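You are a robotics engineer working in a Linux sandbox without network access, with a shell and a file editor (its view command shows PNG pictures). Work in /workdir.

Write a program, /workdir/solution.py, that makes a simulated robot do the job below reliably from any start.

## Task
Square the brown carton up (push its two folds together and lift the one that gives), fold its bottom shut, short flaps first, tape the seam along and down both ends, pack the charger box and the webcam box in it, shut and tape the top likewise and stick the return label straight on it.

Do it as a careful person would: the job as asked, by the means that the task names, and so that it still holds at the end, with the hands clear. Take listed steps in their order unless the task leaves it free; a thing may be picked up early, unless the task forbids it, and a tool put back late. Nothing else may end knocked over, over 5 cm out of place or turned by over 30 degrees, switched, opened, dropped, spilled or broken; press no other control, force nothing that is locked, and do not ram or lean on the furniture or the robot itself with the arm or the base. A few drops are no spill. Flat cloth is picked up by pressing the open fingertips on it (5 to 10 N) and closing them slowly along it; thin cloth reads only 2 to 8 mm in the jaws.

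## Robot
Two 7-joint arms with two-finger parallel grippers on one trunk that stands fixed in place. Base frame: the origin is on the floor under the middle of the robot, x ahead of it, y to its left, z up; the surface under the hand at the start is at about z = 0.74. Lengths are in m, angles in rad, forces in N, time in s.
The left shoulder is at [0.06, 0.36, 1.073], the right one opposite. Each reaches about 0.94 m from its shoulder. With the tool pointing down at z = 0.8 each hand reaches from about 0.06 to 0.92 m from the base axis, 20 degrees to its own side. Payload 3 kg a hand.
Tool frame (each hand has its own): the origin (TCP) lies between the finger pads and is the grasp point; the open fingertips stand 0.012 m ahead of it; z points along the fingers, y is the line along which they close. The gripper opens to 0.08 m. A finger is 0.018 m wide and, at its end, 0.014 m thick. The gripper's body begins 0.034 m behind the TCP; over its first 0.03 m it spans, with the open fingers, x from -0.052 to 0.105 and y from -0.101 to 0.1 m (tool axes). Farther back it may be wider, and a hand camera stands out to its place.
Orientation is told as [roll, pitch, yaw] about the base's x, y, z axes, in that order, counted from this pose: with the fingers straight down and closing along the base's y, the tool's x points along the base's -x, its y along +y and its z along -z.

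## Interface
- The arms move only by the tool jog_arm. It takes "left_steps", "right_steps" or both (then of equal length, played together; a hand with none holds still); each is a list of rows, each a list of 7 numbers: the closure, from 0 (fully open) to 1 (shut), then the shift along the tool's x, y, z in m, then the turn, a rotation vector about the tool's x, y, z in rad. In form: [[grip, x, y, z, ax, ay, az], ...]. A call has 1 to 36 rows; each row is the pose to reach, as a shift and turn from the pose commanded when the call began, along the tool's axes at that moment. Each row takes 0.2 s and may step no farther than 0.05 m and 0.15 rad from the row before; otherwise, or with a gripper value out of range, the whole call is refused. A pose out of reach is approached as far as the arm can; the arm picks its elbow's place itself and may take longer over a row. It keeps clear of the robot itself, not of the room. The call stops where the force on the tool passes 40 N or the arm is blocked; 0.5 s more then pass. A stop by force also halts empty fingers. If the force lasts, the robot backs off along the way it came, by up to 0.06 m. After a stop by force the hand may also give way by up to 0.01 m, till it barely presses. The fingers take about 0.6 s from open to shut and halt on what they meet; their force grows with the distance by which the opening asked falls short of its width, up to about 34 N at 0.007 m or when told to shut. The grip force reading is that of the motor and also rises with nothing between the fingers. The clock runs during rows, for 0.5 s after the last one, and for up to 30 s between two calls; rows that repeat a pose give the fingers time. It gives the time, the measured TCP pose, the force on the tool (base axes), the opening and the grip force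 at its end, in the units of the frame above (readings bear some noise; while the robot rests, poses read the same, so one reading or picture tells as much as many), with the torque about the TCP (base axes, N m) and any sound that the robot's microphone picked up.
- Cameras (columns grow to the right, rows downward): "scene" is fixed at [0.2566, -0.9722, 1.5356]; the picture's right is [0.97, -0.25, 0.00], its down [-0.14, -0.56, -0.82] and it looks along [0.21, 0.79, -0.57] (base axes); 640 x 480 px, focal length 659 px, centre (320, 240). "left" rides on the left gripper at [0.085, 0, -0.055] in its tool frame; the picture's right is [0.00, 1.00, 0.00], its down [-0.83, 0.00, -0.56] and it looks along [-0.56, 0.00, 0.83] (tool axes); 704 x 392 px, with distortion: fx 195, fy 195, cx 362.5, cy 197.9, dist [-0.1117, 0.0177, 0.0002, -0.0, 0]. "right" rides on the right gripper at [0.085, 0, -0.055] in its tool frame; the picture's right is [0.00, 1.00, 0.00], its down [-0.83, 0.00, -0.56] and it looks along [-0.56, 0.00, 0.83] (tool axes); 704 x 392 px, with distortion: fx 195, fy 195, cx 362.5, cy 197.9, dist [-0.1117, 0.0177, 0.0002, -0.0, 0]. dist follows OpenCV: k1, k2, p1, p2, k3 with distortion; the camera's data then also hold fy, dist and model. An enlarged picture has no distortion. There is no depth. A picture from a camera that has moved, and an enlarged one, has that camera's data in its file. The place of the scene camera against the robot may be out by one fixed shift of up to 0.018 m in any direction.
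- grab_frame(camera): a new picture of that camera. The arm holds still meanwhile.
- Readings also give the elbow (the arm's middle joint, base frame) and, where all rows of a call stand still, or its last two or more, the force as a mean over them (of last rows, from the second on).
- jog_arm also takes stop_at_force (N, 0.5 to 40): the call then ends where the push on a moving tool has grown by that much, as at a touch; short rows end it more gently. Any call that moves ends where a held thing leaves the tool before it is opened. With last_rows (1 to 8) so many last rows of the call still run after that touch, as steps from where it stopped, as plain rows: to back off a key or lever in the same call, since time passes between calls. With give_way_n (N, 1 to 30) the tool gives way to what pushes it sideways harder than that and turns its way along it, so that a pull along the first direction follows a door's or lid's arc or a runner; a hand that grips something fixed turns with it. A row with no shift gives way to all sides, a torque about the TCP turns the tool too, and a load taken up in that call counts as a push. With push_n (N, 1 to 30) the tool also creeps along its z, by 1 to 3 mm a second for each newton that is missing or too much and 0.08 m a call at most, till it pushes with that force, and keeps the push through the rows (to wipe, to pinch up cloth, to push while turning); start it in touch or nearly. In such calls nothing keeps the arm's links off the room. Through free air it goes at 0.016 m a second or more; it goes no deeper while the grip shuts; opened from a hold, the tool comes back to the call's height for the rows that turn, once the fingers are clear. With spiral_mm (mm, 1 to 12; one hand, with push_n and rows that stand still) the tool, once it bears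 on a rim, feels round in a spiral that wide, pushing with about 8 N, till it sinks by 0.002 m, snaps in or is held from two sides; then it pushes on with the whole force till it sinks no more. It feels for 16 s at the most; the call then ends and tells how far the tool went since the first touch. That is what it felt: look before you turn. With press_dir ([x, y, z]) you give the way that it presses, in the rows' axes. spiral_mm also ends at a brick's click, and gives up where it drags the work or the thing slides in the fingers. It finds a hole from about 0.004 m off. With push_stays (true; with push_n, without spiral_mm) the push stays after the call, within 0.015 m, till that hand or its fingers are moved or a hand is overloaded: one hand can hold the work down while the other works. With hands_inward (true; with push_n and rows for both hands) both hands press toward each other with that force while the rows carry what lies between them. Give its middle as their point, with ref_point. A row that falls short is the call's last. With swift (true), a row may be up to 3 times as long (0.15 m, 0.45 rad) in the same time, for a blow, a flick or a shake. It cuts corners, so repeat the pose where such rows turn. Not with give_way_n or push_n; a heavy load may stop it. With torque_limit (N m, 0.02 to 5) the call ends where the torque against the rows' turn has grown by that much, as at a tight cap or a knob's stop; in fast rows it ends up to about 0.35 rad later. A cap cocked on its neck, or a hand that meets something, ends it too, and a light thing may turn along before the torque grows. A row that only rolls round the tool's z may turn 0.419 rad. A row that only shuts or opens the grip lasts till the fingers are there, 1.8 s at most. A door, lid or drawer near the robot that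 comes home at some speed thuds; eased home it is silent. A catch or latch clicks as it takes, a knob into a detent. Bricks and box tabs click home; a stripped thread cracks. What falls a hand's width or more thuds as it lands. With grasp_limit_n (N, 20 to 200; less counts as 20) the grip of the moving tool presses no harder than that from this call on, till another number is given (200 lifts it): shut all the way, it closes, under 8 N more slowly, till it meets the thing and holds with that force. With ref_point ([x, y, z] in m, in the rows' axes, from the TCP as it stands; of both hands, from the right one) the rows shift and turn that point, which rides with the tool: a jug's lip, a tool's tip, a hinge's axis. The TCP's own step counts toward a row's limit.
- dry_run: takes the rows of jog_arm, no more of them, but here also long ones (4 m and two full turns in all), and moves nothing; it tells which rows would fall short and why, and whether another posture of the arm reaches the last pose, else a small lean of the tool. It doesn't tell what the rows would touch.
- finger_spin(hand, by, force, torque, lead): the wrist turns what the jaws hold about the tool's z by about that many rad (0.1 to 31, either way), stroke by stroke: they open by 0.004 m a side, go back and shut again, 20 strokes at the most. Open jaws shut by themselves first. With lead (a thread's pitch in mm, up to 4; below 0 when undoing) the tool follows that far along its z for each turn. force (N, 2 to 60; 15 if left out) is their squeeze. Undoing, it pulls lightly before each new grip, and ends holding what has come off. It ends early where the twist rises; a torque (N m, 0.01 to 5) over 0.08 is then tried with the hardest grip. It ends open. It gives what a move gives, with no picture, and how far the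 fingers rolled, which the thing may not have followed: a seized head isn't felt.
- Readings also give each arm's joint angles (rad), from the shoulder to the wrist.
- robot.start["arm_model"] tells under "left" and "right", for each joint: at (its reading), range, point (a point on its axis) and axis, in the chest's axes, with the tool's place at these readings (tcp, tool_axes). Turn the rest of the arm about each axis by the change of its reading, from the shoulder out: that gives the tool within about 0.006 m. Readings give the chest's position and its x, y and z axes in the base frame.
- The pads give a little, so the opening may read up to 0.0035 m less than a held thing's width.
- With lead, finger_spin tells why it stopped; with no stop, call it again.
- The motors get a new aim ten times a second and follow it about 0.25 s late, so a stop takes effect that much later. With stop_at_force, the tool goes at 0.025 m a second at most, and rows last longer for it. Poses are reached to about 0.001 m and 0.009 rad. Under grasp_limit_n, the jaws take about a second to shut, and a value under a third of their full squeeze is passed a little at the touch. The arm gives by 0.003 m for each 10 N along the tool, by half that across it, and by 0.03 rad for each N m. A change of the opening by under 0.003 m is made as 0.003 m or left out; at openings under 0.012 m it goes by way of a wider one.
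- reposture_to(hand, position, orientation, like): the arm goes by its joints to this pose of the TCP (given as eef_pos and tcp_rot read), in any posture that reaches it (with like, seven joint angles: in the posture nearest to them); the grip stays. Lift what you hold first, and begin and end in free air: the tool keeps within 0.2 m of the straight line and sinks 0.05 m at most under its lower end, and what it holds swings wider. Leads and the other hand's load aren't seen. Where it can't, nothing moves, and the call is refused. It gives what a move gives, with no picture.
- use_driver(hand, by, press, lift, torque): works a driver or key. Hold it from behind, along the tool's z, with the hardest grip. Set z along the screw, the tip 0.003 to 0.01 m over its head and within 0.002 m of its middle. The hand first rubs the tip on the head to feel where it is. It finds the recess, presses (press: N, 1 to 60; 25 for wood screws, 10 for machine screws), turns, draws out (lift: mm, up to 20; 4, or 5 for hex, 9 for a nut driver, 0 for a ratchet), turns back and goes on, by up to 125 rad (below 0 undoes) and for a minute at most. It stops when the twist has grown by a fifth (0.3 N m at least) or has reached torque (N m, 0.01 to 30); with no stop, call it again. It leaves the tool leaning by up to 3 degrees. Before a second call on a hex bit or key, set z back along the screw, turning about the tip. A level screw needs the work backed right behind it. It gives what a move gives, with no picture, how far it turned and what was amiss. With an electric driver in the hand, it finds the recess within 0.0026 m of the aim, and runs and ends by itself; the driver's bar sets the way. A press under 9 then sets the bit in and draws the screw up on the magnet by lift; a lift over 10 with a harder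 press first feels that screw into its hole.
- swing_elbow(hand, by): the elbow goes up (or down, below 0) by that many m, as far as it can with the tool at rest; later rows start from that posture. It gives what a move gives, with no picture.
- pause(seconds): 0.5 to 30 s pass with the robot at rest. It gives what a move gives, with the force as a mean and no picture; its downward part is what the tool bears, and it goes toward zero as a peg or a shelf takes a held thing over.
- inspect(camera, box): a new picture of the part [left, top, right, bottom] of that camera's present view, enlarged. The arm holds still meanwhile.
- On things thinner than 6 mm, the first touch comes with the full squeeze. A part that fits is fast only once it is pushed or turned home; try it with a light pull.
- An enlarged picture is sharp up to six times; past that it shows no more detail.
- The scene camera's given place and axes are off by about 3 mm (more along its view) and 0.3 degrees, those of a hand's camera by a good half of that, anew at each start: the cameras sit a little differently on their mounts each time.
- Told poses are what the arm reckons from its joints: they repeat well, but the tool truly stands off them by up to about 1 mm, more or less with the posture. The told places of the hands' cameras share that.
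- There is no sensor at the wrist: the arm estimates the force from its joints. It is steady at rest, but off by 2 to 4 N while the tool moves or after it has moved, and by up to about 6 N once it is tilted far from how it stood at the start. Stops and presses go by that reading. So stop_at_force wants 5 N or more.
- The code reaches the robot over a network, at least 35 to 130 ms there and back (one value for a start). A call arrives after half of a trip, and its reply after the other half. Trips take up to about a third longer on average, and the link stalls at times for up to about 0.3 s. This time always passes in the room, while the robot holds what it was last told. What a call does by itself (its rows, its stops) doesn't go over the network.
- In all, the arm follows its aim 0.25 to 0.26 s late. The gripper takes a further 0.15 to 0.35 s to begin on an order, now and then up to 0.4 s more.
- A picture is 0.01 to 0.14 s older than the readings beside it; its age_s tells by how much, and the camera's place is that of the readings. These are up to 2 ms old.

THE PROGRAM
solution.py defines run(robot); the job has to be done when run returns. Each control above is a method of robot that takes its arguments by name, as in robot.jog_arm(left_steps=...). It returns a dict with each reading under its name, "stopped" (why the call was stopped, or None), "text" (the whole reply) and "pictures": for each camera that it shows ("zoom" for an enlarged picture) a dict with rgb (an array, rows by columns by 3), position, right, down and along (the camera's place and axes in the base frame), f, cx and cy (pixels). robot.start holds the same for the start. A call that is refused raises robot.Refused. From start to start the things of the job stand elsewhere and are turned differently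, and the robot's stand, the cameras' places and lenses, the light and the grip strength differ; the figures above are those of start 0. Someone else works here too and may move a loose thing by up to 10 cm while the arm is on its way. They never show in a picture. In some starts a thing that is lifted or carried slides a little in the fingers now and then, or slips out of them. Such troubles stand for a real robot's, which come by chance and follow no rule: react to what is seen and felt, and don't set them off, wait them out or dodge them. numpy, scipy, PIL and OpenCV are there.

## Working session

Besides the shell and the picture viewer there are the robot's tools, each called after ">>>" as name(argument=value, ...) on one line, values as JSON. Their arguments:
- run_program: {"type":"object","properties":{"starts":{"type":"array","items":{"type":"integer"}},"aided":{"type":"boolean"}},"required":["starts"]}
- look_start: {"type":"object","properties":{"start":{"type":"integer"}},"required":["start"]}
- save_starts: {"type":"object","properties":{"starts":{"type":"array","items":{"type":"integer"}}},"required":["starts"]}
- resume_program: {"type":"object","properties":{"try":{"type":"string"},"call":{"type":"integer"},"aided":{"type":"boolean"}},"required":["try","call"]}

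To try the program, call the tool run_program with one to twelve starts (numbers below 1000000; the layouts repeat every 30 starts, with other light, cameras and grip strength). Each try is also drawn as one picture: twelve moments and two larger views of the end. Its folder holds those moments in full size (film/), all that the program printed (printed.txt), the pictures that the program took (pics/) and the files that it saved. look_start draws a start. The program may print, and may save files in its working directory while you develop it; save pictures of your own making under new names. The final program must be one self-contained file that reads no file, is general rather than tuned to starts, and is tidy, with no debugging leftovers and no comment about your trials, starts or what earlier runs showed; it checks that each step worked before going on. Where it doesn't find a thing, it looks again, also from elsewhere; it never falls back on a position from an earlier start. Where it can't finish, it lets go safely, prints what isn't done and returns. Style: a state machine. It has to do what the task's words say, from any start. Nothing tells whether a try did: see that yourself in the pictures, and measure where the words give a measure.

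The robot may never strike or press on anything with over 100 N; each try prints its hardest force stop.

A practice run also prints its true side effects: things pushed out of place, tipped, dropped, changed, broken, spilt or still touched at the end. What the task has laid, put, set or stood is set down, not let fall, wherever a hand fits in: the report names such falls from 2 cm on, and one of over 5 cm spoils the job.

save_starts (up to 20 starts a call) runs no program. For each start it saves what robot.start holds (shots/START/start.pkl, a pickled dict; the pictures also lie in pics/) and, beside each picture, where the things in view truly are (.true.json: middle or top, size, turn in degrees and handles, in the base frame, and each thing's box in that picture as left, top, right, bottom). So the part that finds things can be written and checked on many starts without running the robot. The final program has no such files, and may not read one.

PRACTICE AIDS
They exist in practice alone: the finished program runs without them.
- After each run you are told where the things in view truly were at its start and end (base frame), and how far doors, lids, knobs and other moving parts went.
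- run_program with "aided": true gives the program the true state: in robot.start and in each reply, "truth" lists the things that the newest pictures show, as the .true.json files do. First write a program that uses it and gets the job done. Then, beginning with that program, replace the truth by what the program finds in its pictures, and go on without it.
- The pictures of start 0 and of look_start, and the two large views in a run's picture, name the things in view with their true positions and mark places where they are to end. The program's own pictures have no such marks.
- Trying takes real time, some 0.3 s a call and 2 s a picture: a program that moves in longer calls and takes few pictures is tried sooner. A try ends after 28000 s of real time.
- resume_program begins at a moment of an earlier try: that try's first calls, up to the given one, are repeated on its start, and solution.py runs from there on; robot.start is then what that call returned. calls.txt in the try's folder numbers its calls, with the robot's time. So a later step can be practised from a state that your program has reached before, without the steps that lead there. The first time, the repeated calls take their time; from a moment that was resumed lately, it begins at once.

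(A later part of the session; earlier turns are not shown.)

```bash
cd /workdir; cat src/h_job.py
```

```text
# ---------------------------------------------------------------- the job

GUN_LEEWAY = 0.035
LYING_SHIFT = -0.028
TRIES = 4
STEPS = ('square the carton', 'fold the bottom', 'tape the bottom', *(f'pack the {name}' for name in PARCELS),
         'fold the top', 'tape the top', 'put the tape gun back', 'stick the label')

# Something for the arms to do, by any one of its options, with the carton at a (place, size)
Demand = namedtuple('Demand', 'options closure carton touched gun weight', defaults=[('carton',), False, 1.0])


class Job:
    """The state machine. Each state returns the next one, or raises Trouble.

    After trouble the hands are got clear, and the job goes on in the state that was named as the fallback.
    """

    def __init__(self, robot):
        self.rig = Rig(robot)
        self.planner = Planner(robot.start)
        self.world = World()
        self.to_do = list(STEPS)
        self.fallback = None
        self.load = None
        self.upright = False
        self.opened = 0.0
        self.gun_home = None
        self.gun_grip = GUN_GRIP
        self.label_side = None
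        self.packing = None
        self.work_place = None

    def run(self, state):
        setbacks = Counter()
        while state:
            self.fallback, name = state, (state.__name__, len(self.to_do))
            try:
                state = state()
            except Trouble as trouble:
                print(f'{state.__name__}: {trouble}')
                setbacks[name] += 1
                self.get_clear()
                state = self.fallback if setbacks[name] < TRIES else None
        self.leave()
        print('Not done: ' + ', '.join(self.to_do) if self.to_do else 'Done.')

    def done(self, step):
        if step in self.to_do:
            self.to_do.remove(step)

    @property
    def side(self):
        return 'top' if self.upright else 'bottom'

    @property
    def crease(self):
        return UPRIGHT if self.upright else BOTTOM_UP

    @property
    def top(self):
        return LID if self.upright else BOTTOM

    @property
    def parcel(self):
        """The box that is to be packed next."""
        return next((name for name in PARCELS if f'pack the {name}' in self.to_do), None)

    # ------------------------------------------------------------ letting go

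    def holds(self, name):
        hand, low, high = ('right', 0.015, 0.028) if name == 'tape gun' else ('left', 0.028, 0.062)
        return self.load == name and low < self.rig.width(hand) < high

    def get_clear(self):
        """Sets the carton down if it is carried, and lifts the hands off whatever they touch."""
        rig = self.rig
        if self.load == 'carton':
            rig.move(raised(rig.aim, -0.12), stride=0.005, stop_at_force=8)
            apart = 0.02 * unit(rig.aim['left'].p - rig.aim['right'].p)
            rig.move([dict(rig.aim)] * 3, closure=0.4)
            rig.move({hand: rig.aim[hand].shifted(side * apart) for hand, side in HANDS.items()}, stride=0.005)
        if self.load != 'label' and not self.holds(self.load):
            self.load = None
        for hand, loads in (('left', ('label', *PARCELS)), ('right', ('tape gun',))):
            if self.load not in loads and rig.closure[hand] > 0.6:
                rig.move([{hand: rig.aim[hand]}] * 3, closure=0.3)
        rig.move({hand: pose.shifted(np.clip(TABLE_Z + 0.5 - pose.p[2], 0, 0.14) * Z) for hand, pose in rig.aim.items()},
                 stride=0.015)

    def leave(self):
        """Puts down what is still held, and takes the hands away."""
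        try:
            if self.holds('tape gun'):
                self.put_gun_back()
            elif self.holds(self.parcel):
                self.put_box_back()
            self.shape_hands(0)
            self.travel(self.planner.parked)
        except Trouble as trouble:
            print(f'leave: {trouble}')
            self.get_clear()

    # ------------------------------------------------------------ looking

    def look(self, hands=HANDS, at_gun=False):
        """Takes new views, in which the arms and the held gun count for nothing. The gun blinds the right camera."""
        postures, tools = self.rig.postures, {hand: hand_balls(self.rig.width(hand)) for hand in HANDS}
        if self.load == 'tape gun':
            hands = ['left']
            tools['right'] = np.vstack([tools['right'], *([] if at_gun else [gun_balls(self.gun_grip)])])
        balls = [self.planner.arms[hand].balls(postures[hand], tools[hand]) for hand in HANDS]
        arms = [np.concatenate(part) for part in zip(*balls)]
        self.world.views = {hand: View(self.rig.picture(hand), arms) for hand in hands}

    def look_from(self, *lookouts):
        self.shape_hands(0, gun=self.load == 'tape gun')
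        self.approach({index: [lookout] for index, lookout in enumerate(lookouts)}, self.scene(), 0.3)
        self.look()

    def find(self, name, *forms):
        """Finds a thing in the newest views, or else from other places."""
        for index in range(len(LOOKOUTS) + 1):
            if index:
                self.look_from(*LOOKOUTS[index - 1:], *LOOKOUTS[:index - 1])
            if self.world.spy(name, *forms):
                return self.world.places[name]
        raise Trouble(f'the {name} was not found')

    def look_round(self, *forms):
        """Looks at the whole table anew. Tells which of the forms (expected place, shape) the carton has."""
        self.look_from(*LOOKOUTS)
        self.find('carton', *forms)
        for name in list(self.world.places):
            if name not in ('table', 'leaflet', 'carton'):
                self.world.spy(name)
        return next(index for index, (_, shape) in enumerate(forms) if shape is self.world.shapes['carton'])

    # ------------------------------------------------------------ getting there

    def shape_hands(self, closure, gun=False):
        """Tells the planner how wide the hands will be, and whether the gun is held."""
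        self.planner.tool_balls = dict.fromkeys(HANDS, hand_balls(0.08 * (1 - closure)))
        if gun:
            self.planner.tool_balls['right'] = np.vstack([hand_balls(0.02), gun_balls(self.gun_grip)])

    def scene(self, *touched, carton=None):
        """The obstacles; what a hand holds is none."""
        blocks = {key: block for key, block in self.world.blocks(carton).items()
                  if key[0] != self.load or key[0] == 'label'}
        return Scene({key: block for key, block in blocks.items() if key[0] not in touched},
                     {key: block for key, block in blocks.items() if key[0] in touched})

    def best(self, options, scene, enough=0.75, least=0.0):
        """The option (a list of steps) with the best plan, as its key and that plan."""
        best = (None, Plan(-3.0, None, 'no way'))
        for key, steps in options.items():
            plan = self.planner.rate(steps, scene, self.planner.parked, least)
            if plan.merit > best[1].merit:
                best, least = (key, plan), max(least, plan.merit)
            if plan.merit > enough:
                break
        return best

    def travel(self, goals):
        """Takes the arms by their joints to the goal postures."""
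        for _ in range(2):
            merit, legs = self.planner.route(goals, self.scene(), self.rig.postures)
            if merit < 0:
                raise Trouble('there is no clear way for the arms')
            if all([self.swing(hand, posture) for hand, passing in legs for posture in passing]):
                return

    def swing(self, hand, goal):
        """Moves an arm straight by its joints, or else only its hand along that way. Tells whether it was the former."""
        arm, start = self.planner.arms[hand], self.rig.postures[hand]
        way = np.linspace(start, goal, 1 + 4 * math.ceil(np.abs(goal - start).max() / 0.7))
        for index in range(4, len(way), 4):
            if not self.rig.repose(hand, arm.pose(way[index]), way[index]):
                self.rig.go([{hand: arm.pose(posture)} for posture in way[index - 3:]])
                return False
        return True

    def approach(self, options, scene, enough=0.75):
        """Brings the hands to the first step of the best option, and gives its key."""
        key, plan = self.best(options, scene, enough)
        if plan.merit < 0:
            raise Trouble(f'the arms have no room ({plan.why})')
        self.travel(plan.postures)
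        self.rig.go(options[key][0])
        return key

    def hover(self, name, options, closure, touched=()):
        """Comes over a thing for the best of options(place), until it is seen to lie there still.

        Gives its place and the key of the option.
        """
        for _ in range(4):
            place = self.world.places[name]
            self.shape_hands(closure, gun=self.load == 'tape gun')
            key = self.approach(options(place), self.scene(name, *touched))
            hands = list(options(place)[key][0])
            self.rig.grip(closure, *hands)
            self.look(hands)
            aims = dict(self.rig.aim)
            found = self.find(name)
            far, angle = found.gap_to(place)
            if far < 0.015 and angle < 0.1 and all(aims[hand] is self.rig.aim[hand] for hand in HANDS):
                return found, key
        raise Trouble(f'the {name} does not stay where it was seen')

    def squeeze(self, step, gap, inward, force, stride):
        """Closes the hands in on the carton, from a gap, till they press with that force. Gives the gap then."""
        def pressure():
            return (self.rig.force('left') - self.rig.force('right')) @ inward / 2
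        free = pressure()
        self.rig.go(step(gap), stride=0.004)
        while pressure() - free < force:
            gap -= stride
            if gap < -0.02:
                raise Trouble('the carton is not between the hands')
            self.rig.go(step(gap))
        return gap

    # ------------------------------------------------------------ choosing places

    def places_by(self, candidates, half, least_room, demands, enough):
        """The first of the candidate places that is good enough, else the best; gives its merit too.

        demands(place) yields what the arms have to do there.
        """
        best = (-1.0, None)
        for place in candidates:
            others, inset = self.world.room(place, half)
            merit = 20 * (inset - least_room[1]) + 0.3
            if others < least_room[0] or inset < least_room[1] or merit <= best[0]:
                continue
            for demand in demands(place):
                merit = min(merit, self.merit(demand, best[0]))
                if merit <= max(best[0], 0):
                    break
            best = max(best, (merit, place), key=lambda option: option[0])
            if best[0] >= enough:
                break
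        return best

    def merit(self, demand, least=0.0):
        self.shape_hands(demand.closure, demand.gun)
        scene = self.scene(*demand.touched, carton=demand.carton)
        return demand.weight * self.best(demand.options, scene, 0.6 / demand.weight, max(least, 0) / demand.weight)[1].merit

    def open_places(self):
        """Places well out on the table, where the hands can roll the carton between them."""
        table = self.world.places['table']
        places = [table @ straight(x, y, yaw) for x in (-0.15, -0.11, -0.07, -0.04) for y in (-0.08, -0.04, 0, 0.04, 0.08)
                  for yaw in {0, round(-table.yaw / 2)}]
        return sorted(places, key=lambda place: np.linalg.norm(place.p[:2] - (0.47, -0.13)) + abs(place.yaw) / 500)

    def turning(self, turnovers, *moves):
        """The demand to turn the carton over from start to end, for any one of the moves (start, end)."""
        clear = [(start, end) for start, end in moves
                 if min(self.world.room(start.toward(end, share), (SIDE, END))[0] for share in (0.3, 0.6, 1)) > 0.005]
        return Demand({(way, index): way.outline(*move) for index, move in enumerate(clear) for way in turnovers}, 0.55,
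                      (moves[0][0], (SIDE, END, turnovers[0].tops[0])))

    def landing(self, turnovers, start, wanted=None):
        """Where to set the carton down after turning it: at the wanted place if possible. Gives merit and place."""
        return self.places_by([wanted] * bool(wanted) + self.open_places()[:14] + [start], (SIDE, END), (0.01, -0.005),
                              lambda end: [self.turning(turnovers, (start, end))], 0.5)

    def squaring_place(self):
        """The nearest place where the hands fit beside the flat carton, and its merit."""
        start = self.world.places['carton']
        shifts = [(x, y, yaw) for x in np.arange(-0.075, 0.11, 0.025) for y in np.arange(-0.06, 0.07, 0.01)
                  for yaw in range(-24, 25, 8)]
        shifts.sort(key=lambda shift: math.hypot(shift[0], shift[1], shift[2] / 400))
        places = [start @ straight(*shift) for shift in shifts]
        places = [place for place in places if self.world.room(start.toward(place, 0.5), FLAT[:2])[0]
                  >= min(0.002, self.world.room(start, FLAT[:2])[0] - 0.001)]

        def demands(place):
            lying = place @ straight(0, LYING_SHIFT)
            yield Demand({0: along(place, squaring())}, 0.6, (place, FLAT), ('carton', 'table'))
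            yield self.turning(STANDING_UP, *((lying, end) for end in [lying, *self.open_places()[:3]]))
        return self.places_by(places, FLAT[:2], (0.002, -0.04), demands, 0.4)

    def working_place(self):
        """A place where the flaps can be folded and taped, and its merit."""
        world, crease = self.world, self.crease
        places = [world.places['table'] @ straight(x, y, yaw) for x in (-0.19, -0.173, -0.155, -0.13)
                  for y in np.arange(-0.15, 0.12, 0.035) for yaw in (10, 0, -8, -16, -24, -32, -40)]
        places.sort(key=lambda place: np.linalg.norm(place.p[:2] - (0.39, -0.16)) + abs(place.yaw + 20) / 250)

        def demands(place):
            carton = place, (SIDE, END, crease + 0.055)
            yield Demand({0: along(place, taping(self.top))}, 0.35, carton, ('carton', 'tape gun'), gun=True)
            yield Demand({0: along(world.places['tape gun'], taking_gun())}, 0.3, carton, ('tape gun', 'table'), weight=1.5)
            yield Demand(short_options(place, crease), 0, carton)
            yield Demand(long_options(place, crease, self.upright), 1, carton)
            if self.upright:
                yield Demand(spreading_options(place), 1, carton)
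                yield Demand(labelling_options(place, 1), 1, carton)
            else:
                yield self.turning(shifting(BOTTOM), (place, place))
        return self.places_by(places, (SIDE, END), (0.03, -0.02), demands, 0.5)

    def choose_work_place(self):
        merit, self.work_place = self.working_place()
        if merit <= 0:
            raise Trouble('there is no place to work on the carton')

    # ------------------------------------------------------------ states: erecting the carton
< truncated lines 315-358 >
....007)), stride=0.005, stop_at_force=15)
        gap = -0.003
        if not angle:
            gap = self.squeeze(lambda gap: placed(place, on_folds(0, gap=gap)), -0.002, place.R[:, 1], 23, 0.001)
        angles = [next_angle for next_angle in (4, 6, 9, 12, 16, *range(20, 131, 5)) if next_angle > angle]
        rig.go(along(place, opening(angles, gap)), stride=0.007)
        rig.wait(20)
        rig.go(along(place, letting_down(gap)), stride=0.007)
        left, right = (place.inverse() @ rig.aim[hand] for hand in HANDS)
        rig.go(placed(place, {'left': left.shifted(0.01 * Y)}), stride=0.002)
        rig.go(along(place, [{'left': left.shifted(vec(0, 0.03, 0.06)), 'right': right.shifted(vec(0, -0.01, 0.01))},
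                             {'left': left.shifted(vec(0, 0.07, 0.23)), 'right': right.shifted(vec(0, -0.04, 0.1))}]))
        self.world.expect_carton(place @ straight(0, LYING_SHIFT), lying(90))
        return self.check_square

    def check_square(self):
        world, place = self.world, self.world.places['carton']
        self.look_round((place, lying(90)), (place @ straight(0, WIDTH / 2), lying(20)))
        angle = world.extras['carton'][0]
        if angle > 70:
            self.done('square the carton')
            return self.stand_up
        self.opened, self.fallback = angle, self.square
        if angle < 8:
            self.opened, self.fallback = 0.0, self.make_room
            world.expect_carton(world.places['carton'] @ straight(0, -WIDTH / 2), FLAT_CARTON)
        raise Trouble(f'the walls stand at {angle:.0f} degrees')

    def turn(self, turnovers, merit, end):
        """Clamps the carton by its end walls, turns it and sets it down at the end place."""
        rig = self.rig
        if merit <= 0:
            raise Trouble('there is no room to turn the carton')
        start, way = self.hover('carton', lambda at: {way: way.outline(at, end) for way in turnovers}, 0.55)
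        rig.go(placed(start, way.taking(0.02)), stride=0.02, stop_at_force=15)
        self.load = 'carton'
        gap = self.squeeze(lambda gap: placed(start, way.taking(gap)), 0.0, start.R[:, 1], 11, 0.0015)
        rig.go(way.way(start, end, gap), stride=0.015, turn=0.09)
        rig.go(placed(end, way.leaving(gap)), stride=0.003)
        rig.go(placed(end, way.leaving(0.02)), stride=0.005)
        self.load = None
        self.world.places['carton'] = end
        rig.go(way.outline(start, end)[-1])
        return end

    def stand_up(self):
        """Stands the tube on its top flaps."""
        self.fallback = self.check_standing
        self.choose_work_place()
        end = self.turn(STANDING_UP, *self.landing(STANDING_UP, self.world.places['carton'], self.work_place))
        self.world.expect_carton(end, standing(False, UNFOLDED, UNFOLDED))
        return self.check_standing

    def check_standing(self):
        place = self.world.places['carton']
        if self.look_round((place, standing(False, UNFOLDED, UNFOLDED)), (place, lying(90))):
            self.fallback = self.stand_up
            raise Trouble('the carton still lies on its side')
        return self.carry

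    def turn_over(self):
        """Turns the carton onto its taped bottom."""
        self.fallback = self.check_upright
        self.upright = True
        self.choose_work_place()
        start = self.world.places['carton']
        landing = self.landing(TURNING_OVER, start, self.work_place)
        if landing[0] < 0.35:
            def demands(place):
                yield self.turning(TURNING_OVER, (place, place))
                yield self.turning(shifting(BOTTOM), (start, place))
            stage = self.places_by(self.open_places(), (SIDE, END), (0.03, 0.0), demands, 0.5)
            if stage[0] > landing[0] + 0.1:
                landing = self.landing(TURNING_OVER, self.turn(shifting(BOTTOM), *stage), self.work_place)
        self.world.expect_carton(self.turn(TURNING_OVER, *landing), standing(True, UNFOLDED, UNFOLDED))
        return self.check_upright

    def check_upright(self):
        place = self.world.places['carton']
        self.look_round((place, standing(True, UNFOLDED, UNFOLDED)))
        return self.carry

    def carry(self):
        """Takes the carton by its short flaps to the work place."""
        rig, end = self.rig, self.work_place
        far, angle = end.gap_to(self.world.places['carton'])
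        if far > 0.01 or angle > 0.05:
            start, _ = self.hover('carton', lambda at: {0: carrying(self.crease, at, end)}, 0.4)
            steps = carrying(self.crease, start, end)
            rig.go(steps[1], stride=0.02)
            rig.grip(1, *HANDS)
            if min(rig.width(hand) for hand in HANDS) < 0.0012:
                raise Trouble('a short flap is not between the fingers')
            rig.go(steps[2:-1], stride=0.015, turn=0.06)
            rig.grip(0.4, *HANDS)
            rig.go(steps[-1])
            self.world.places['carton'] = end
        return self.spread if self.upright else self.fold_short

    # ------------------------------------------------------------ states: flaps

    def flap_angles(self, place, long, short):
        """Looks at the upper flaps: gives the angles of the two long ones."""
        self.world.expect_carton(place, standing(self.upright, long, short))
        self.look()
        self.find('carton')
        return self.world.extras['carton'][:2]

    def spread(self):
        rig = self.rig
        place, near = self.hover('carton', spreading_options, 1)
        steps = along(place, spreading(near))
        rig.go(steps[1], stride=0.02)
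        rig.go(steps[2:-3], stride=0.008)
        rig.wait(6)
        rig.go(steps[-3:], stride=0.015)
        if max(self.flap_angles(place, SPREAD, UNFOLDED)) > -25:
            raise Trouble('a long flap does not stay spread')
        return self.take_box

    def fold_short(self):
        rig, crease = self.rig, self.crease
        place, lean = self.hover('carton', lambda at: short_options(at, crease), 0)
        steps = short_options(place, crease)[lean]
        rig.go(steps[1], stride=0.02)
        rig.go(steps[2:-3], stride=0.008)
        rig.wait(15)
        rig.go(steps[-3], stride=0.008)
        rig.go(steps[-2:])
        self.world.expect_carton(place, standing(self.upright, SPREAD if self.upright else UNFOLDED, LEVEL))
        return self.fold_long

    def fold_long(self):
        rig, crease = self.rig, self.crease
        place, near = self.hover('carton', lambda at: long_options(at, crease, self.upright), 1)
        steps = long_options(place, crease, self.upright)[near]
        rig.go(steps[1], stride=0.02)
        if rig.move(steps[2:-5], stride=0.008, stop_at_force=20):
            self.fallback = self.fold_short
            raise Trouble('the short flaps are in the way of the long ones')
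        rig.go(steps[-5:-3], stride=0.008)
        rig.wait(10)
        rig.go(steps[-3:], stride=0.015)
        if min(self.flap_angles(place, SPRUNG, LEVEL)) < 38:
            raise Trouble('a long flap has sprung back too far')
        self.done(f'fold the {self.side}')
        return self.take_gun

    # ------------------------------------------------------------ states: tape

    def grasp_gun(self):
        rig = self.rig
        place, _ = self.hover('tape gun', lambda at: {0: along(at, taking_gun())}, 0.3, ['table'])
        _, near, grip = along(place, taking_gun())
        rig.go(near)
        rig.go(grip, stride=0.008, stop_at_force=12)
        rig.grip(1, 'right')
        self.load, self.gun_grip = 'tape gun', GUN_GRIP
        if not self.holds('tape gun'):
            raise Trouble('the tape gun was not gripped')
        self.gun_home = self.gun_home or place
        return place

    def release_gun(self, place):
        over, near, grip = along(place, taking_gun(self.gun_grip))
        self.rig.move(grip, stride=0.005, stop_at_force=10)
        self.rig.grip(0.3, 'right')
        self.load, self.gun_grip, self.world.places['tape gun'] = None, GUN_GRIP, place
        self.rig.go([near, over])

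    def beside_home(self, by):
        """The gun's own place, moved that far toward the table's right edge if there is room."""
        table = self.world.places['table']
        return self.gun_home.shifted(-np.clip((table.inverse() @ self.gun_home.p)[1] + 0.355, 0, by) * table.R[:, 1])

    def take_gun(self):
        if not self.holds('tape gun'):
            over, near, _ = along(self.grasp_gun(), taking_gun())
            self.rig.go(near, stride=0.01)
            self.rig.go(over)
        return self.check_grip if f'tape the {self.side}' in self.to_do else self.put_gun_back

    def check_grip(self):
        """Measures how the gun sits in the fingers and, with the same camera, where the seam is."""
        self.fallback = self.take_gun
        options = showing_options(self.world.places['carton'], self.top)
        self.shape_hands(0, gun=True)
        _, over_carton = options[self.approach(options, self.scene())]
        self.rig.grip(0, 'left')
        self.look(at_gun=True)
        self.world.classify()
        slip, share = locate_held_gun(self.world.views['left'], self.rig.pose('right') @ GUN_GRIP.inverse())
        if share < 0.35:
            self.fallback = self.put_gun_back
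            raise Trouble('the tape gun does not sit in the fingers as it should')
        self.gun_grip = slip.inverse() @ GUN_GRIP
        self.rig.go(over_carton)
        self.look()
        self.find('carton')
        return self.tape

    def tape(self):
        rig, top, place = self.rig, self.top, self.world.places['carton']
        self.fallback = self.take_gun
        self.shape_hands(0.35, gun=True)
        self.approach({0: along(place, taping(top, self.gun_grip))}, self.scene('carton'))
        rig.grip(0.35, 'left')
        self.look()
        far, angle = self.find('carton').gap_to(place)
        if far > 0.02 or angle > 0.08:
            raise Trouble('the carton has been moved')
        stroke = TapeStroke(rig, place, top, self.gun_grip)
        stroke.run()
        self.world.expect_carton(stroke.place, standing(self.upright, TAPED, TAPED))
        self.done(f'tape the {self.side}')
        return self.put_gun_back

    def put_gun_back(self):
        self.fallback = self.take_gun
        self.shape_hands(0.35, gun=True)
        leeways = (0, GUN_LEEWAY / 2, GUN_LEEWAY) if self.upright else (GUN_LEEWAY, 0)
        options = {by: along(self.beside_home(by), taking_gun(self.gun_grip)) for by in leeways}
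        leeway = self.approach(options, self.scene('table', 'tape gun'), 0.25)
        self.rig.go(options[leeway][1])
        self.release_gun(self.beside_home(leeway))
        return self.check_tape

    def check_tape(self):
        place, _ = self.hover('carton', lambda at: {0: [placed(at, over_ends(self.top))]}, 0)
        if self.upright:
            self.done('put the tape gun back')
        return self.take_label if self.upright else self.turn_over

    # ------------------------------------------------------------ states: packing

    def packing_options(self, place):
        box, carton = PARCELS[self.parcel], self.world.places['carton']
        return {(turn, facing): box.packing(place, turn, carton, facing) for facing in (-1, 1) for turn in (0, 180)}

    def take_box(self):
        rig, name = self.rig, self.parcel
        place, self.packing = self.hover(name, self.packing_options, 0.08, ['table', 'carton'])
        _, take, lifted, over, leave = self.packing_options(place)[self.packing]
        rig.go(raised(take, 0.04))
        rig.go(take, stride=0.008, stop_at_force=12)
        rig.grip(1, 'left')
        self.load = name
        if not self.holds(name):
            raise Trouble(f'the {name} was not gripped')
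        rig.go(raised(take, 0.03), stride=0.01)
        rig.go(lifted)
        return self.stow_box

    def stow_box(self):
        rig, name = self.rig, self.parcel
        self.fallback = self.take_box
        *_, over, leave = self.packing_options(self.world.places[name])[self.packing]
        rig.go(over)
        rig.go(raised(leave, 0.03), stride=0.015)
        rig.move(leave, stride=0.004, stop_at_force=7)
        rig.grip(0.1, 'left')
        self.load = None
        rig.go(over, stride=0.02)
        self.look(['left'])
        self.world.places.pop(name)
        self.done(f'pack the {name}')
        return self.take_box if self.parcel else self.fold_short

    def put_box_back(self):
        _, take, lifted, _, _ = self.packing_options(self.world.places[self.parcel])[self.packing]
        self.rig.go(lifted)
        self.rig.move(take, stride=0.005, stop_at_force=7)
        self.rig.grip(0.08, 'left')
        self.load = None
        self.rig.go(lifted)

    # ------------------------------------------------------------ states: label

    def take_label(self):
        rig = self.rig
        place, self.label_side = self.hover('label', lambda at: {side: along(at, peeling(side)) for side in (1, -1)}, 0.62, ['table'])
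        steps = along(place, peeling(self.label_side))
        rig.go(steps[1], stride=0.02)
        rig.go(steps[2], stride=0.01)
        rig.grip(1, 'left')
        self.load = 'label'
        rig.go(steps[3:], stride=0.006)
        self.look(['left'])
        return self.stick_label

    def stick_label(self):
        rig, side = self.rig, self.label_side
        place, across = self.hover('carton', lambda at: labelling_options(at, side), 1)
        *lay, press, slide_off, away = along(place, labelling(across, side))
        rig.go(lay[1], stride=0.015)
        rig.go([*lay[2:], press], stride=0.005)
        rig.grip(0.85, 'left')
        self.load = None
        rig.go(slide_off, stride=0.004)
        rig.go(away, stride=0.015)
        dabs = along(place, smoothing(across))
        for closure in (1, 0.5):
            rig.go([raised(dabs[0], 0.01)] * 4, closure=closure)
            rig.go(dabs, stride=0.008)
        rig.go(raised(dabs[-1], 0.1))
        return self.check_label

    def check_label(self):
        place, _ = self.hover('carton', lambda at: {0: [placed(at, over_ends(self.top))]}, 0)
        self.done('stick the label')
        return None


def along(place, steps):
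    return [placed(place, step) for step in steps]


def short_options(place, crease):
    return {lean: along(place, short_fold(crease, lean)) for lean in (0, 15)}


def long_options(place, crease, spread):
    return {near: along(place, long_fold(crease, spread, near)) for near in HANDS}


def showing_options(place, top):
    return {way: along(place, showing_gun(top, *way)) for way in ((-0.12, 60), (-0.08, 45), (-0.12, 30), (-0.02, 30))}


def spreading_options(place):
    return {near: along(place, spreading(near)) for near in HANDS}


def labelling_options(place, side):
    return {across: along(place, labelling(across, side)) for across in (0.031, -0.031)}


def run(robot):
    job = Job(robot)
    job.run(job.survey)
```

```bash
cd /workdir; sed -n 312,362p src/h_job.py
```

```text
            raise Trouble('there is no place to work on the carton')

    # ------------------------------------------------------------ states: erecting the carton

    def survey(self):
        self.look_from(*LOOKOUTS)
        for name in self.world.shapes:
            self.find(name)
        return self.make_room

    def make_room(self):
        """Slides the flat carton aside if the hands would not fit beside it."""
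        rig, start = self.rig, self.world.places['carton']
        merit, place = self.squaring_place()
        if not self.gun_home and (merit < 0.35 or self.working_place()[0] < 0.35):
            return self.move_gun_aside
        if merit <= 0:
            self.fallback = self.survey
            raise Trouble('there is no room beside the carton')
        far, angle = place.gap_to(start)
        if far > 0.001 or angle > 0.01:
            start, _ = self.hover('carton', lambda at: {0: [placed(at, on_flat(0.18)), placed(at, on_flat(0.01)),
                                                            placed(place, on_flat(0.01))]}, 0.6, ['table'])
            rig.go(placed(start, on_flat(0.03)))
            rig.go(placed(start, on_flat(0.005)), stride=0.005)
            rig.go([placed(start.toward(place, share), on_flat(0.005)) for share in (0.25, 0.5, 0.75, 1)], stride=0.008)
            rig.go(placed(place, on_flat(0.1)), stride=0.02)
            self.world.places['carton'] = place
        return self.square

    def move_gun_aside(self):
        start = self.world.places['tape gun'] if self.holds('tape gun') else self.grasp_gun()
        end = self.beside_home(GUN_LEEWAY)
        self.rig.go([placed(at, {'right': GUN_GRIP.shifted(0.004 * Z)}) for at in (start, end)], stride=0.006)
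        self.release_gun(end)
        return self.make_room

    def square(self):
        """Pushes the two folds together, lifts the one that gives, and holds the walls past square till they stay."""
        rig, angle = self.rig, self.opened
        middle = straight(0, -WIDTH / 2 * bool(angle))
        self.fallback = self.check_square if angle else self.make_room
        place, _ = self.hover('carton', lambda at: {0: along(at @ middle, squaring(angle))}, 0.6, ['table'])
        place = place @ middle
        self.fallback = self.check_square
        rig.go(placed(place, raised(on_folds(angle, gap=0.007), 0.022)))
        rig.go(placed(place, on_folds(angle, gap=0.007)), stride=0.005, stop_at_force=15)
        gap = -0.003
        if not angle:
            gap = self.squeeze(lambda gap: placed(place, on_folds(0, gap=gap)), -0.002, place.R[:, 1], 23, 0.001)
        angles = [next_angle for next_angle in (4, 6, 9, 12, 16, *range(20, 131, 5)) if next_angle > angle]
```

```bash
cd /workdir; cat src/a_geo.py src/d_moves.py
```

```text
"""Erect, pack, tape and label a carton with two arms.

The job is a state machine (class Job). Each state looks at the things it needs, plans postures that
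keep the arms clear of the room and of each other, acts, and checks the outcome before it hands on.

Places on the table are frames with x pointing away from the robot, y to the left and z up from the
table top. The carton's length runs along the y of its frame.
"""
import itertools
import math
import re
from collections import Counter, namedtuple

import cv2
import numpy as np
from scipy.optimize import minimize
from scipy.spatial.transform import Rotation

X, Y, Z = np.eye(3)
DOWN = np.diag([-1.0, 1.0, -1.0])
HANDS = {'left': 1, 'right': -1}
TABLE_Z = 0.74
FINGERTIP = 0.012
HAND_CAMERA = np.array([0.085, 0, -0.055])

# Carton, between the creases
BOARD = 0.0035
LENGTH, WIDTH, FLAP = 0.22, 0.15, 0.076
LONG_WALL, SHORT_WALL = 0.101, 0.094
END, SIDE = LENGTH / 2 + BOARD, WIDTH / 2 + BOARD


# ---------------------------------------------------------------- geometry

def vec(*values):
    return np.array(values, float)


def unit(v):
    return v / np.linalg.norm(v)


def sind(degrees):
    return math.sin(math.radians(degrees))


def cosd(degrees):
    return math.cos(math.radians(degrees))


def rot(axis, degrees):
    return Rotation.from_rotvec(axis * math.radians(degrees)).as_matrix()


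def axes(z, x):
    """Axes with the given z, and with x as near as can be to the given one."""
    z = unit(z)
    x = unit(x - (x @ z) * z)
    return np.column_stack([x, np.cross(z, x), z])


def wrap(degrees, period=360):
    return (degrees + period / 2) % period - period / 2


class Pose(namedtuple('Pose', 'p R')):
    def __matmul__(self, other):
        if isinstance(other, Pose):
            return Pose(self.p + self.R @ other.p, self.R @ other.R)
        return other @ self.R.T + self.p

    def inverse(self):
        return Pose(-self.p @ self.R, self.R.T)

    def shifted(self, by):
        return Pose(self.p + by, self.R)

    def gap_to(self, other):
        """Distance and angle (rad) to another pose."""
        return np.linalg.norm(other.p - self.p), Rotation.from_matrix(self.R.T @ other.R).magnitude()

    def toward(self, other, share):
        turn = Rotation.from_matrix(self.R.T @ other.R).as_rotvec()
        return Pose(self.p + share * (other.p - self.p), self.R @ Rotation.from_rotvec(share * turn).as_matrix())

    @property
    def yaw(self):
        return math.degrees(math.atan2(self.R[1, 0], self.R[0, 0]))


def spot(x, y, yaw):
    """A place on the table."""
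    return Pose(vec(x, y, TABLE_Z), rot(Z, yaw))


def with_tips_at(point, R):
    return Pose(point - FINGERTIP * R[:, 2], R)


def placed(frame, step):
    """A step ({hand: pose}) told in a frame, as one in the base frame."""
    return {hand: frame @ pose for hand, pose in step.items()}


def subdivide(steps, stride, turn):
    """The steps after the first, with more put between so that none is longer than stride or turn."""
    fine = []
    for old, new in zip(steps, steps[1:]):
        gaps = [old[hand].gap_to(new[hand]) for hand in new]
        count = max(1, *(math.ceil(max(far / stride, angle / turn) - 1e-6) for far, angle in gaps))
        fine += [{hand: old[hand].toward(new[hand], k / count) for hand in new} for k in range(1, count + 1)]
    return fine


class Block(namedtuple('Block', 'pose half berth')):
    """A box that the arms keep clear of; berth is the distance that is comfortable for a hand."""

    @classmethod
    def on(cls, place, low, high, berth=0.03):
        low, high = vec(*low), vec(*high)
        return cls(Pose(place @ ((low + high) / 2), place.R), (high - low) / 2, berth)

    def clearance(self, centres, radii):
        out = np.abs((centres - self.pose.p) @ self.pose.R) - self.half
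        return (np.linalg.norm(np.maximum(out, 0), axis=-1) + np.minimum(out.max(-1), 0) - radii).min(-1)


# ---------------------------------------------------------------- hand poses and strokes

def both(make):
    """A step for both hands from a function of the side (left 1, right -1)."""
    return {hand: make(side) for hand, side in HANDS.items()}


def raised(step, by):
    return {hand: pose.shifted(by * Z) for hand, pose in step.items()}


def leaning(toward, degrees):
    """Tool axes with the camera on the given side, the fingers pointing down and that far toward it."""
    return axes(sind(degrees) * toward - cosd(degrees) * Z, toward)


def on_flat(height):
    """Fingertips on top of the flat carton."""
    return both(lambda side: with_tips_at(vec(0, side * 0.11, height), leaning(Y, 0)))


def on_folds(angle, tilt=0.0, slide=0.0, gap=0.0):
    """Fingertips on the two folds of the flat carton, as its walls open to an angle.

    The lower long wall may tilt up, and its crease on the table may slide toward the right hand.
    """
    crease = vec(0, (WIDTH - LENGTH) / 2 - slide, BOARD)
    rise = angle - tilt
    ease = 0.004 * np.clip((angle - 6) / 20, 0, 1) + BOARD * sind(min(angle, 90))
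    sink = 0.005 * min(angle / 4, 1) - BOARD * (1 - cosd(rise))
    left, right = rot(X, -max(0, rise - 50)), rot(X, max(0, tilt - 18))
    out, up = 0.009 + gap + ease, 0.014 - BOARD
    return {'left': Pose(crease + LENGTH * vec(0, cosd(tilt), sind(tilt)) + left @ vec(0, out, up), left @ leaning(Y, 0)),
            'right': Pose(crease + WIDTH * vec(0, -cosd(rise), sind(rise)) + right @ vec(0, -out, up) - sink * Z,
                          right @ leaning(Y, 0))}


def opening(angles, gap):
    """Opens the tube past square, so that it springs back to square."""
    return [on_folds(angle, np.interp(angle, (12, 50, 85, 130), (0, 17, 30, 35)), np.interp(angle, (50, 110), (0, 0.085)), gap)
            for angle in angles]


def letting_down(gap):
    return [on_folds(angle, np.interp(angle, (88, 96, 106, 130), (8, 10.5, 14, 35)), 0.085, gap)
            for angle in (126, 122, 118, 114, 110, 106, 101, 96, 92, 88)]


def squaring(angle=0):
    """The outline of the whole stroke, from the angle that the walls have."""
    return [raised(on_folds(angle, gap=0.011), 0.17), on_folds(angle, gap=0.005),
            *opening((max(angle, 25), 50, 70, 85, 110, 130), 0)]


def clamp(height, roll, tilt, gap, forward=0.0):
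    """Fingertips against both end walls. Roll turns them about the carton's length, tilt about their own line."""
    def pose(side):
        R = axes(-side * Y, cosd(roll) * Z + sind(roll) * X) @ rot(Y, -tilt)
        return with_tips_at(vec(forward, side * (END + gap + 0.008 * abs(sind(tilt))), height), R)
    return both(pose)


class Turnover(namedtuple('Turnover', 'heights rolls tilts forward tops')):
    """A turn of the carton about its length between the two hands, which lean in from above at both ends of it.

    Heights are those of the fingertips at the start, on the way and at the end, tops those of the carton before and
    after; forward is how far the fingertips end up beyond its middle.
    """

    def taking(self, gap):
        return clamp(self.heights[0], self.rolls[0], self.tilts[0], gap)

    def leaving(self, gap):
        return clamp(self.heights[2], self.rolls[1], self.tilts[1], gap, self.forward)

    def way(self, start, end, gap):
        """From the start place to just over the end place, in the base frame."""
        lifted = raised(self.taking(gap), self.heights[1] - self.heights[0])
        steps = [placed(start.toward(end, share), lifted) for share in np.linspace(0, 1, 4)]
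        for share in np.linspace(0, 1, 13)[1:]:
            tilt = np.interp(share, (0, 1), self.tilts)
            steps.append(placed(end, clamp(self.heights[1], np.interp(share, (0, 1), self.rolls), tilt, gap,
                                           share * self.forward)))
        return steps + [placed(end, raised(self.leaving(gap), 0.012))]

    def outline(self, start, end):
        return [placed(start, raised(self.taking(0.04), self.tops[0] + 0.06 - self.heights[0])),
                placed(start, self.taking(0.02)), *self.way(start, end, 0),
                placed(end, self.leaving(0)), placed(end, self.leaving(0.02)),
                placed(end, raised(self.leaving(0.04), self.tops[1] + 0.04 - self.heights[2]))]


TUBE = LONG_WALL + 2 * FLAP
FLAT = (TUBE / 2, (LENGTH + WIDTH) / 2, 0.013)
BOTTOM_UP, UPRIGHT = 0.177, 0.1055
BOTTOM, LID = 0.179, 0.105
STANDING_UP = [Turnover((0.108, 0.18, TUBE / 2), (roll, roll + 90), tilts, 0.031, (WIDTH + 2 * BOARD, TUBE))
               for roll, tilts in ((-20, (45, 20)), (-45, (40, 28)), (-70, (20, 26)), (-120, (-20, 26)))]
TURNING_OVER = [Turnover((0.105, 0.16, 0.0755), (roll, roll + turn), (tilt, -45), 0.0, (0.18, 0.18))
                for roll, turn, tilt in ((15, -180, 40), (30, -180, 45), (-15, 180, 40), (0, -180, 50))]


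def shifting(top):
    """Ways to move the shut carton without turning it over."""
    return [Turnover((top - 0.035, top - 0.02, top - 0.035), (roll, roll), (tilt, tilt), 0.0, (top, top))
            for roll, tilt in ((0, 45), (30, 45), (-30, 45), (180, -50), (150, -50), (210, -50))]


def on_short_flaps(height):
    """Jaws round the two upright short flaps."""
    return both(lambda side: Pose(vec(-0.04 * side, side * (END - BOARD / 2), height), DOWN))


def carrying(crease, start, end):
    """Takes the carton by its short flaps from one place to another, in the base frame."""
    grip = on_short_flaps(crease - BOARD + FLAP - 0.014)
    return [placed(start, raised(grip, 0.12)), placed(start, grip),
            *(placed(start.toward(end, share), raised(grip, 0.008)) for share in np.linspace(0, 1, 5)),
            placed(end, grip), placed(end, raised(grip, 0.07))]


def astride_ends(inside, height, lean):
    """Open hands astride the end walls, the inner fingertip that far inside; the right one may lean away."""
    def pose(side):
        R = rot(X, -5 * side) @ rot(Y, lean * (side < 0)) @ rot(Z, -15 * side) @ DOWN
        tip = vec(-0.0005 * lean * (side < 0), side * (LENGTH / 2 - inside), height)
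        return with_tips_at(tip + 0.047 * side * R[:, 1], R)
    return both(pose)


def short_fold(crease, lean):
    """Folds the short flaps well past level, so that they spring back to level."""
    way = ((-0.035, 0.17), (-0.035, 0.055), (0.01, 0.055), (0.03, 0.045), (0.033, 0.02), (0.033, 0), (0.03, -0.015),
           (0.024, -0.033), (0.03, 0.01), (0.03, 0.06), (-0.03, 0.14))
    return [astride_ends(inside, crease - BOARD + up, lean) for inside, up in way]


def beside_sides(out, height, lean, near, face):
    """Shut hands leaning in over the long sides, hand `near` nearer the robot.

    The point (out, height) is the fingertips' inner edge for face 1, their outer edge for face -1.
    """
    def pose(side):
        way = X * (-1 if side == HANDS[near] else 1)
        R = leaning(way, -lean)
        return with_tips_at(out * way + height * Z + 0.008 * face * R[:, 0], R)
    return both(pose)


def long_fold(crease, spread, near):
    """Folds the long flaps down level, from upright or from spread out."""
    way = [(0.15, 0.16), (0.15, 0.04), (0.13, 0.04), (0.11, 0.048)] if spread else [(0.11, 0.17), (0.11, 0.06)]
    for angle in (-15, 0, 10, 20, 30, 45, 60, 75, 90):
        reach = np.interp(angle, (0, 90), (0.058, 0.04))
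        way.append((WIDTH / 2 - reach * sind(angle) + BOARD * cosd(angle), reach * cosd(angle) + BOARD * sind(angle)))
    return [beside_sides(out, crease + up, 30, near, 1) for out, up in way + [(0.05, 0.03), (0.08, 0.09), (0.1, 0.14)]]


def spreading(near):
    """Bends the long flaps outward, out of the way of the hand that packs."""
    arc = [(0.072 + 0.06 * sind(angle), 0.062 * cosd(angle)) for angle in (0, 10, 20, 30, 45, 60, 75, 90, 60, 30)]
    return [beside_sides(out, UPRIGHT + up, 22, near, -1) for out, up in [(0.062, 0.17), (0.062, 0.062), *arc, (0.1, 0.13)]]


def on_seam(along, height, lean):
    """Fingertips astride the seam."""
    return with_tips_at(vec(0, along, height), leaning(-Y, lean))


# The tape gun's frame: origin under the middle of the handle, x toward the nose, z up as it lies on its side
ROLLER, ROLL = vec(0.233, -0.034, 0.029), vec(0.13, 0.024)
GUN_GRIP = Pose(vec(0.049, 0, ROLLER[2]), leaning(-X, -15))
TAIL, FAR_LEAN = 0.042, 77


def gun_balls(grip):
    """Balls that cover the gun, in the frame of the hand that has that grip on it."""
    roll = [(*ROLL + 0.028 * vec(cosd(angle), sind(angle)), 0.032) for angle in range(0, 360, 60)]
    return np.array([(*grip.inverse() @ vec(x, y, ROLLER[2]), radius)
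                     for x, y, radius in [(-0.05, 0, 0.018), (0.21, -0.025, 0.03), *roll]])


def rolling(along, height, lean):
    """The gun with its roller on the seam's plane and its handle leaning the way it goes (-y)."""
    R = axes(X, sind(lean) * Y - cosd(lean) * Z)
    return Pose(vec(0, along, height) - R @ ROLLER, R)


def showing_gun(top, along, lean):
    """The left camera looks at the edge of the gun in the right hand, and then down on the carton."""
    gun, R = rolling(along, top + 0.08, lean), leaning(Y, lean - 60)
    left = Pose(gun @ vec(0.13, 0.24, ROLLER[2]) - R @ HAND_CAMERA, R)
    return [{'left': pose, 'right': gun @ GUN_GRIP} for pose in (left, Pose(vec(0, 0.05, top + 0.22), leaning(Y, 0)))]


def holding(top):
    """Where the left hand holds the flaps while the tape is started, where it waits, and where it holds at the end."""
    first = with_tips_at(vec(0, -0.032, top), rot(Y, -3) @ leaning(-Y, 1))
    return first, on_seam(0.03, top + 0.06, 0).shifted(-0.19 * X), on_seam(0.075, top, 10)


def taping(top, grip=GUN_GRIP):
    """The outline of the stroke with the gun."""
    first, aside, last = holding(top)
    way = ((0.15, 0.1, 0, aside), (0.15, 0.1, 0, first.shifted(0.07 * Z)), (0.14, -TAIL, 3, first), (0.12, -TAIL, 3, first),
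           (0.12, 0.02, 3, first), (0.1, 0.02, -10, first), (0.063, 0.01, -10, first), (0.063, 0.01, -10, aside),
           (0, 0.01, 10, aside), (-0.09, 0.008, 40, aside), (-0.09, 0.008, 40, last), (-0.134, -0.01, 50, last),
           (-0.13, -0.01, FAR_LEAN, last), (-0.12, -TAIL, FAR_LEAN, last), (-0.12, -TAIL, 40, last), (-0.16, -TAIL, 40, last),
           (-0.18, 0.1, 30, last))
    return [{'left': left, 'right': rolling(along, top + up, lean) @ grip} for along, up, lean, left in way]


def over_ends(top):
    """Where the cameras see the seam and both end walls."""
    return both(lambda side: Pose(vec(0, side * 0.17, top + 0.11), leaning(side * Y, -10)))


def taking_gun(grip=GUN_GRIP):
    return [{'right': grip.shifted(vec(x, 0, z))} for x, z in ((0.07, 0.14), (0.012, 0.05), (0, 0))]


LABEL_HALF, LABEL_HEIGHT, LABEL_PINCH = vec(0.057, 0.038), 0.075, 0.013


def pitched(ahead, degrees, side):
    """Tool axes with the fingers pointing ahead and that far down, one finger over the other."""
    return axes(cosd(degrees) * ahead - sind(degrees) * Z, side * np.cross(Z, ahead))


def peeling(side):
    """Pinches the end of the label that sticks out of the feeder, and peels the label off."""
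    pinch = with_tips_at(vec(LABEL_PINCH - LABEL_HALF[0], 0, LABEL_HEIGHT + 0.007), pitched(X, 32, side))
    return [{'left': pinch.shifted(vec(x, 0, z))}
            for x, z in ((-0.07, 0.08), (-0.04, 0), (0, 0), (-0.005, 0.01), (-0.02, 0.03), (-0.06, 0.08), (-0.09, 0.16))]


def laying(across, side):
    """Lets the label's far end down on the lid, and from there the rest of it."""
    way = ((0, 0.145, 45), (0, 0.09, 45), (0.01, 0.075, 45), (0.021, 0.062, 46), (0.03, 0.046, 48), (0.035, 0.03, 50),
           (0.036, 0.021, 52))
    return [with_tips_at(vec(across, along, LID + up), pitched(-Y, pitch, side)) for along, up, pitch in way]


def dabbing(across, along, up, lean):
    """Shut fingertips on the lid."""
    R = leaning(-Y, -lean)
    return with_tips_at(vec(across, along, LID + up + 0.008 * sind(abs(lean))), R)


def labelling(across, side):
    """The left hand lays the label, the right one holds it down, and the left one draws its fingers off it."""
    lay, waiting, holding_down = laying(across, side), dabbing(across, -0.11, 0.12, 28), dabbing(across, -0.035, -0.002, 28)
    return ([{'left': pose, 'right': waiting} for pose in lay]
            + [{'left': lay[-1], 'right': holding_down.shifted(up * Z)} for up in (0.03, 0)]
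            + [{'left': lay[-1].shifted(vec(0, y, z)), 'right': holding_down} for y, z in ((0.03, 0.012), (0.13, 0.1))])


def smoothing(across):
    """Dabs the label down from end to end."""
    return [{'right': dabbing(across, along, up, 5)} for along in np.linspace(-0.048, 0.048, 6) for up in (0.008, -0.003, -0.003, 0.008)]


class Parcel(namedtuple('Parcel', 'kind size leans offset rest')):
    """A box to pack: its colour and size, how the hand leans as it takes and leaves it, how far off its middle it is
    taken, and how high the TCP is once the box rests in the carton."""

    def packing(self, place, turn, carton, facing):
        """From over the box to its place in the carton, in the base frame."""
        toward = rot(Z, turn) @ X
        take = place @ Pose(-self.offset * toward + (self.size[2] - 0.002) * Z, leaning(toward, self.leans[0]))
        leave = carton @ Pose(vec(-0.011 * facing, 0, self.rest), leaning(facing * X, self.leans[1]))
        over = [Pose(vec(*pose.p[:2], TABLE_Z + 0.26), pose.R) for pose in (take, leave)]
        return [{'left': pose} for pose in (take.shifted(0.17 * Z), take, *over, leave)]


PARCELS = {'charger box': Parcel('white', (0.125, 0.054, 0.036), (27, 10), 0.018, 0.06),
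           'webcam box': Parcel('teal', (0.095, 0.05, 0.04), (10, 10), 0.011, 0.079)}
```

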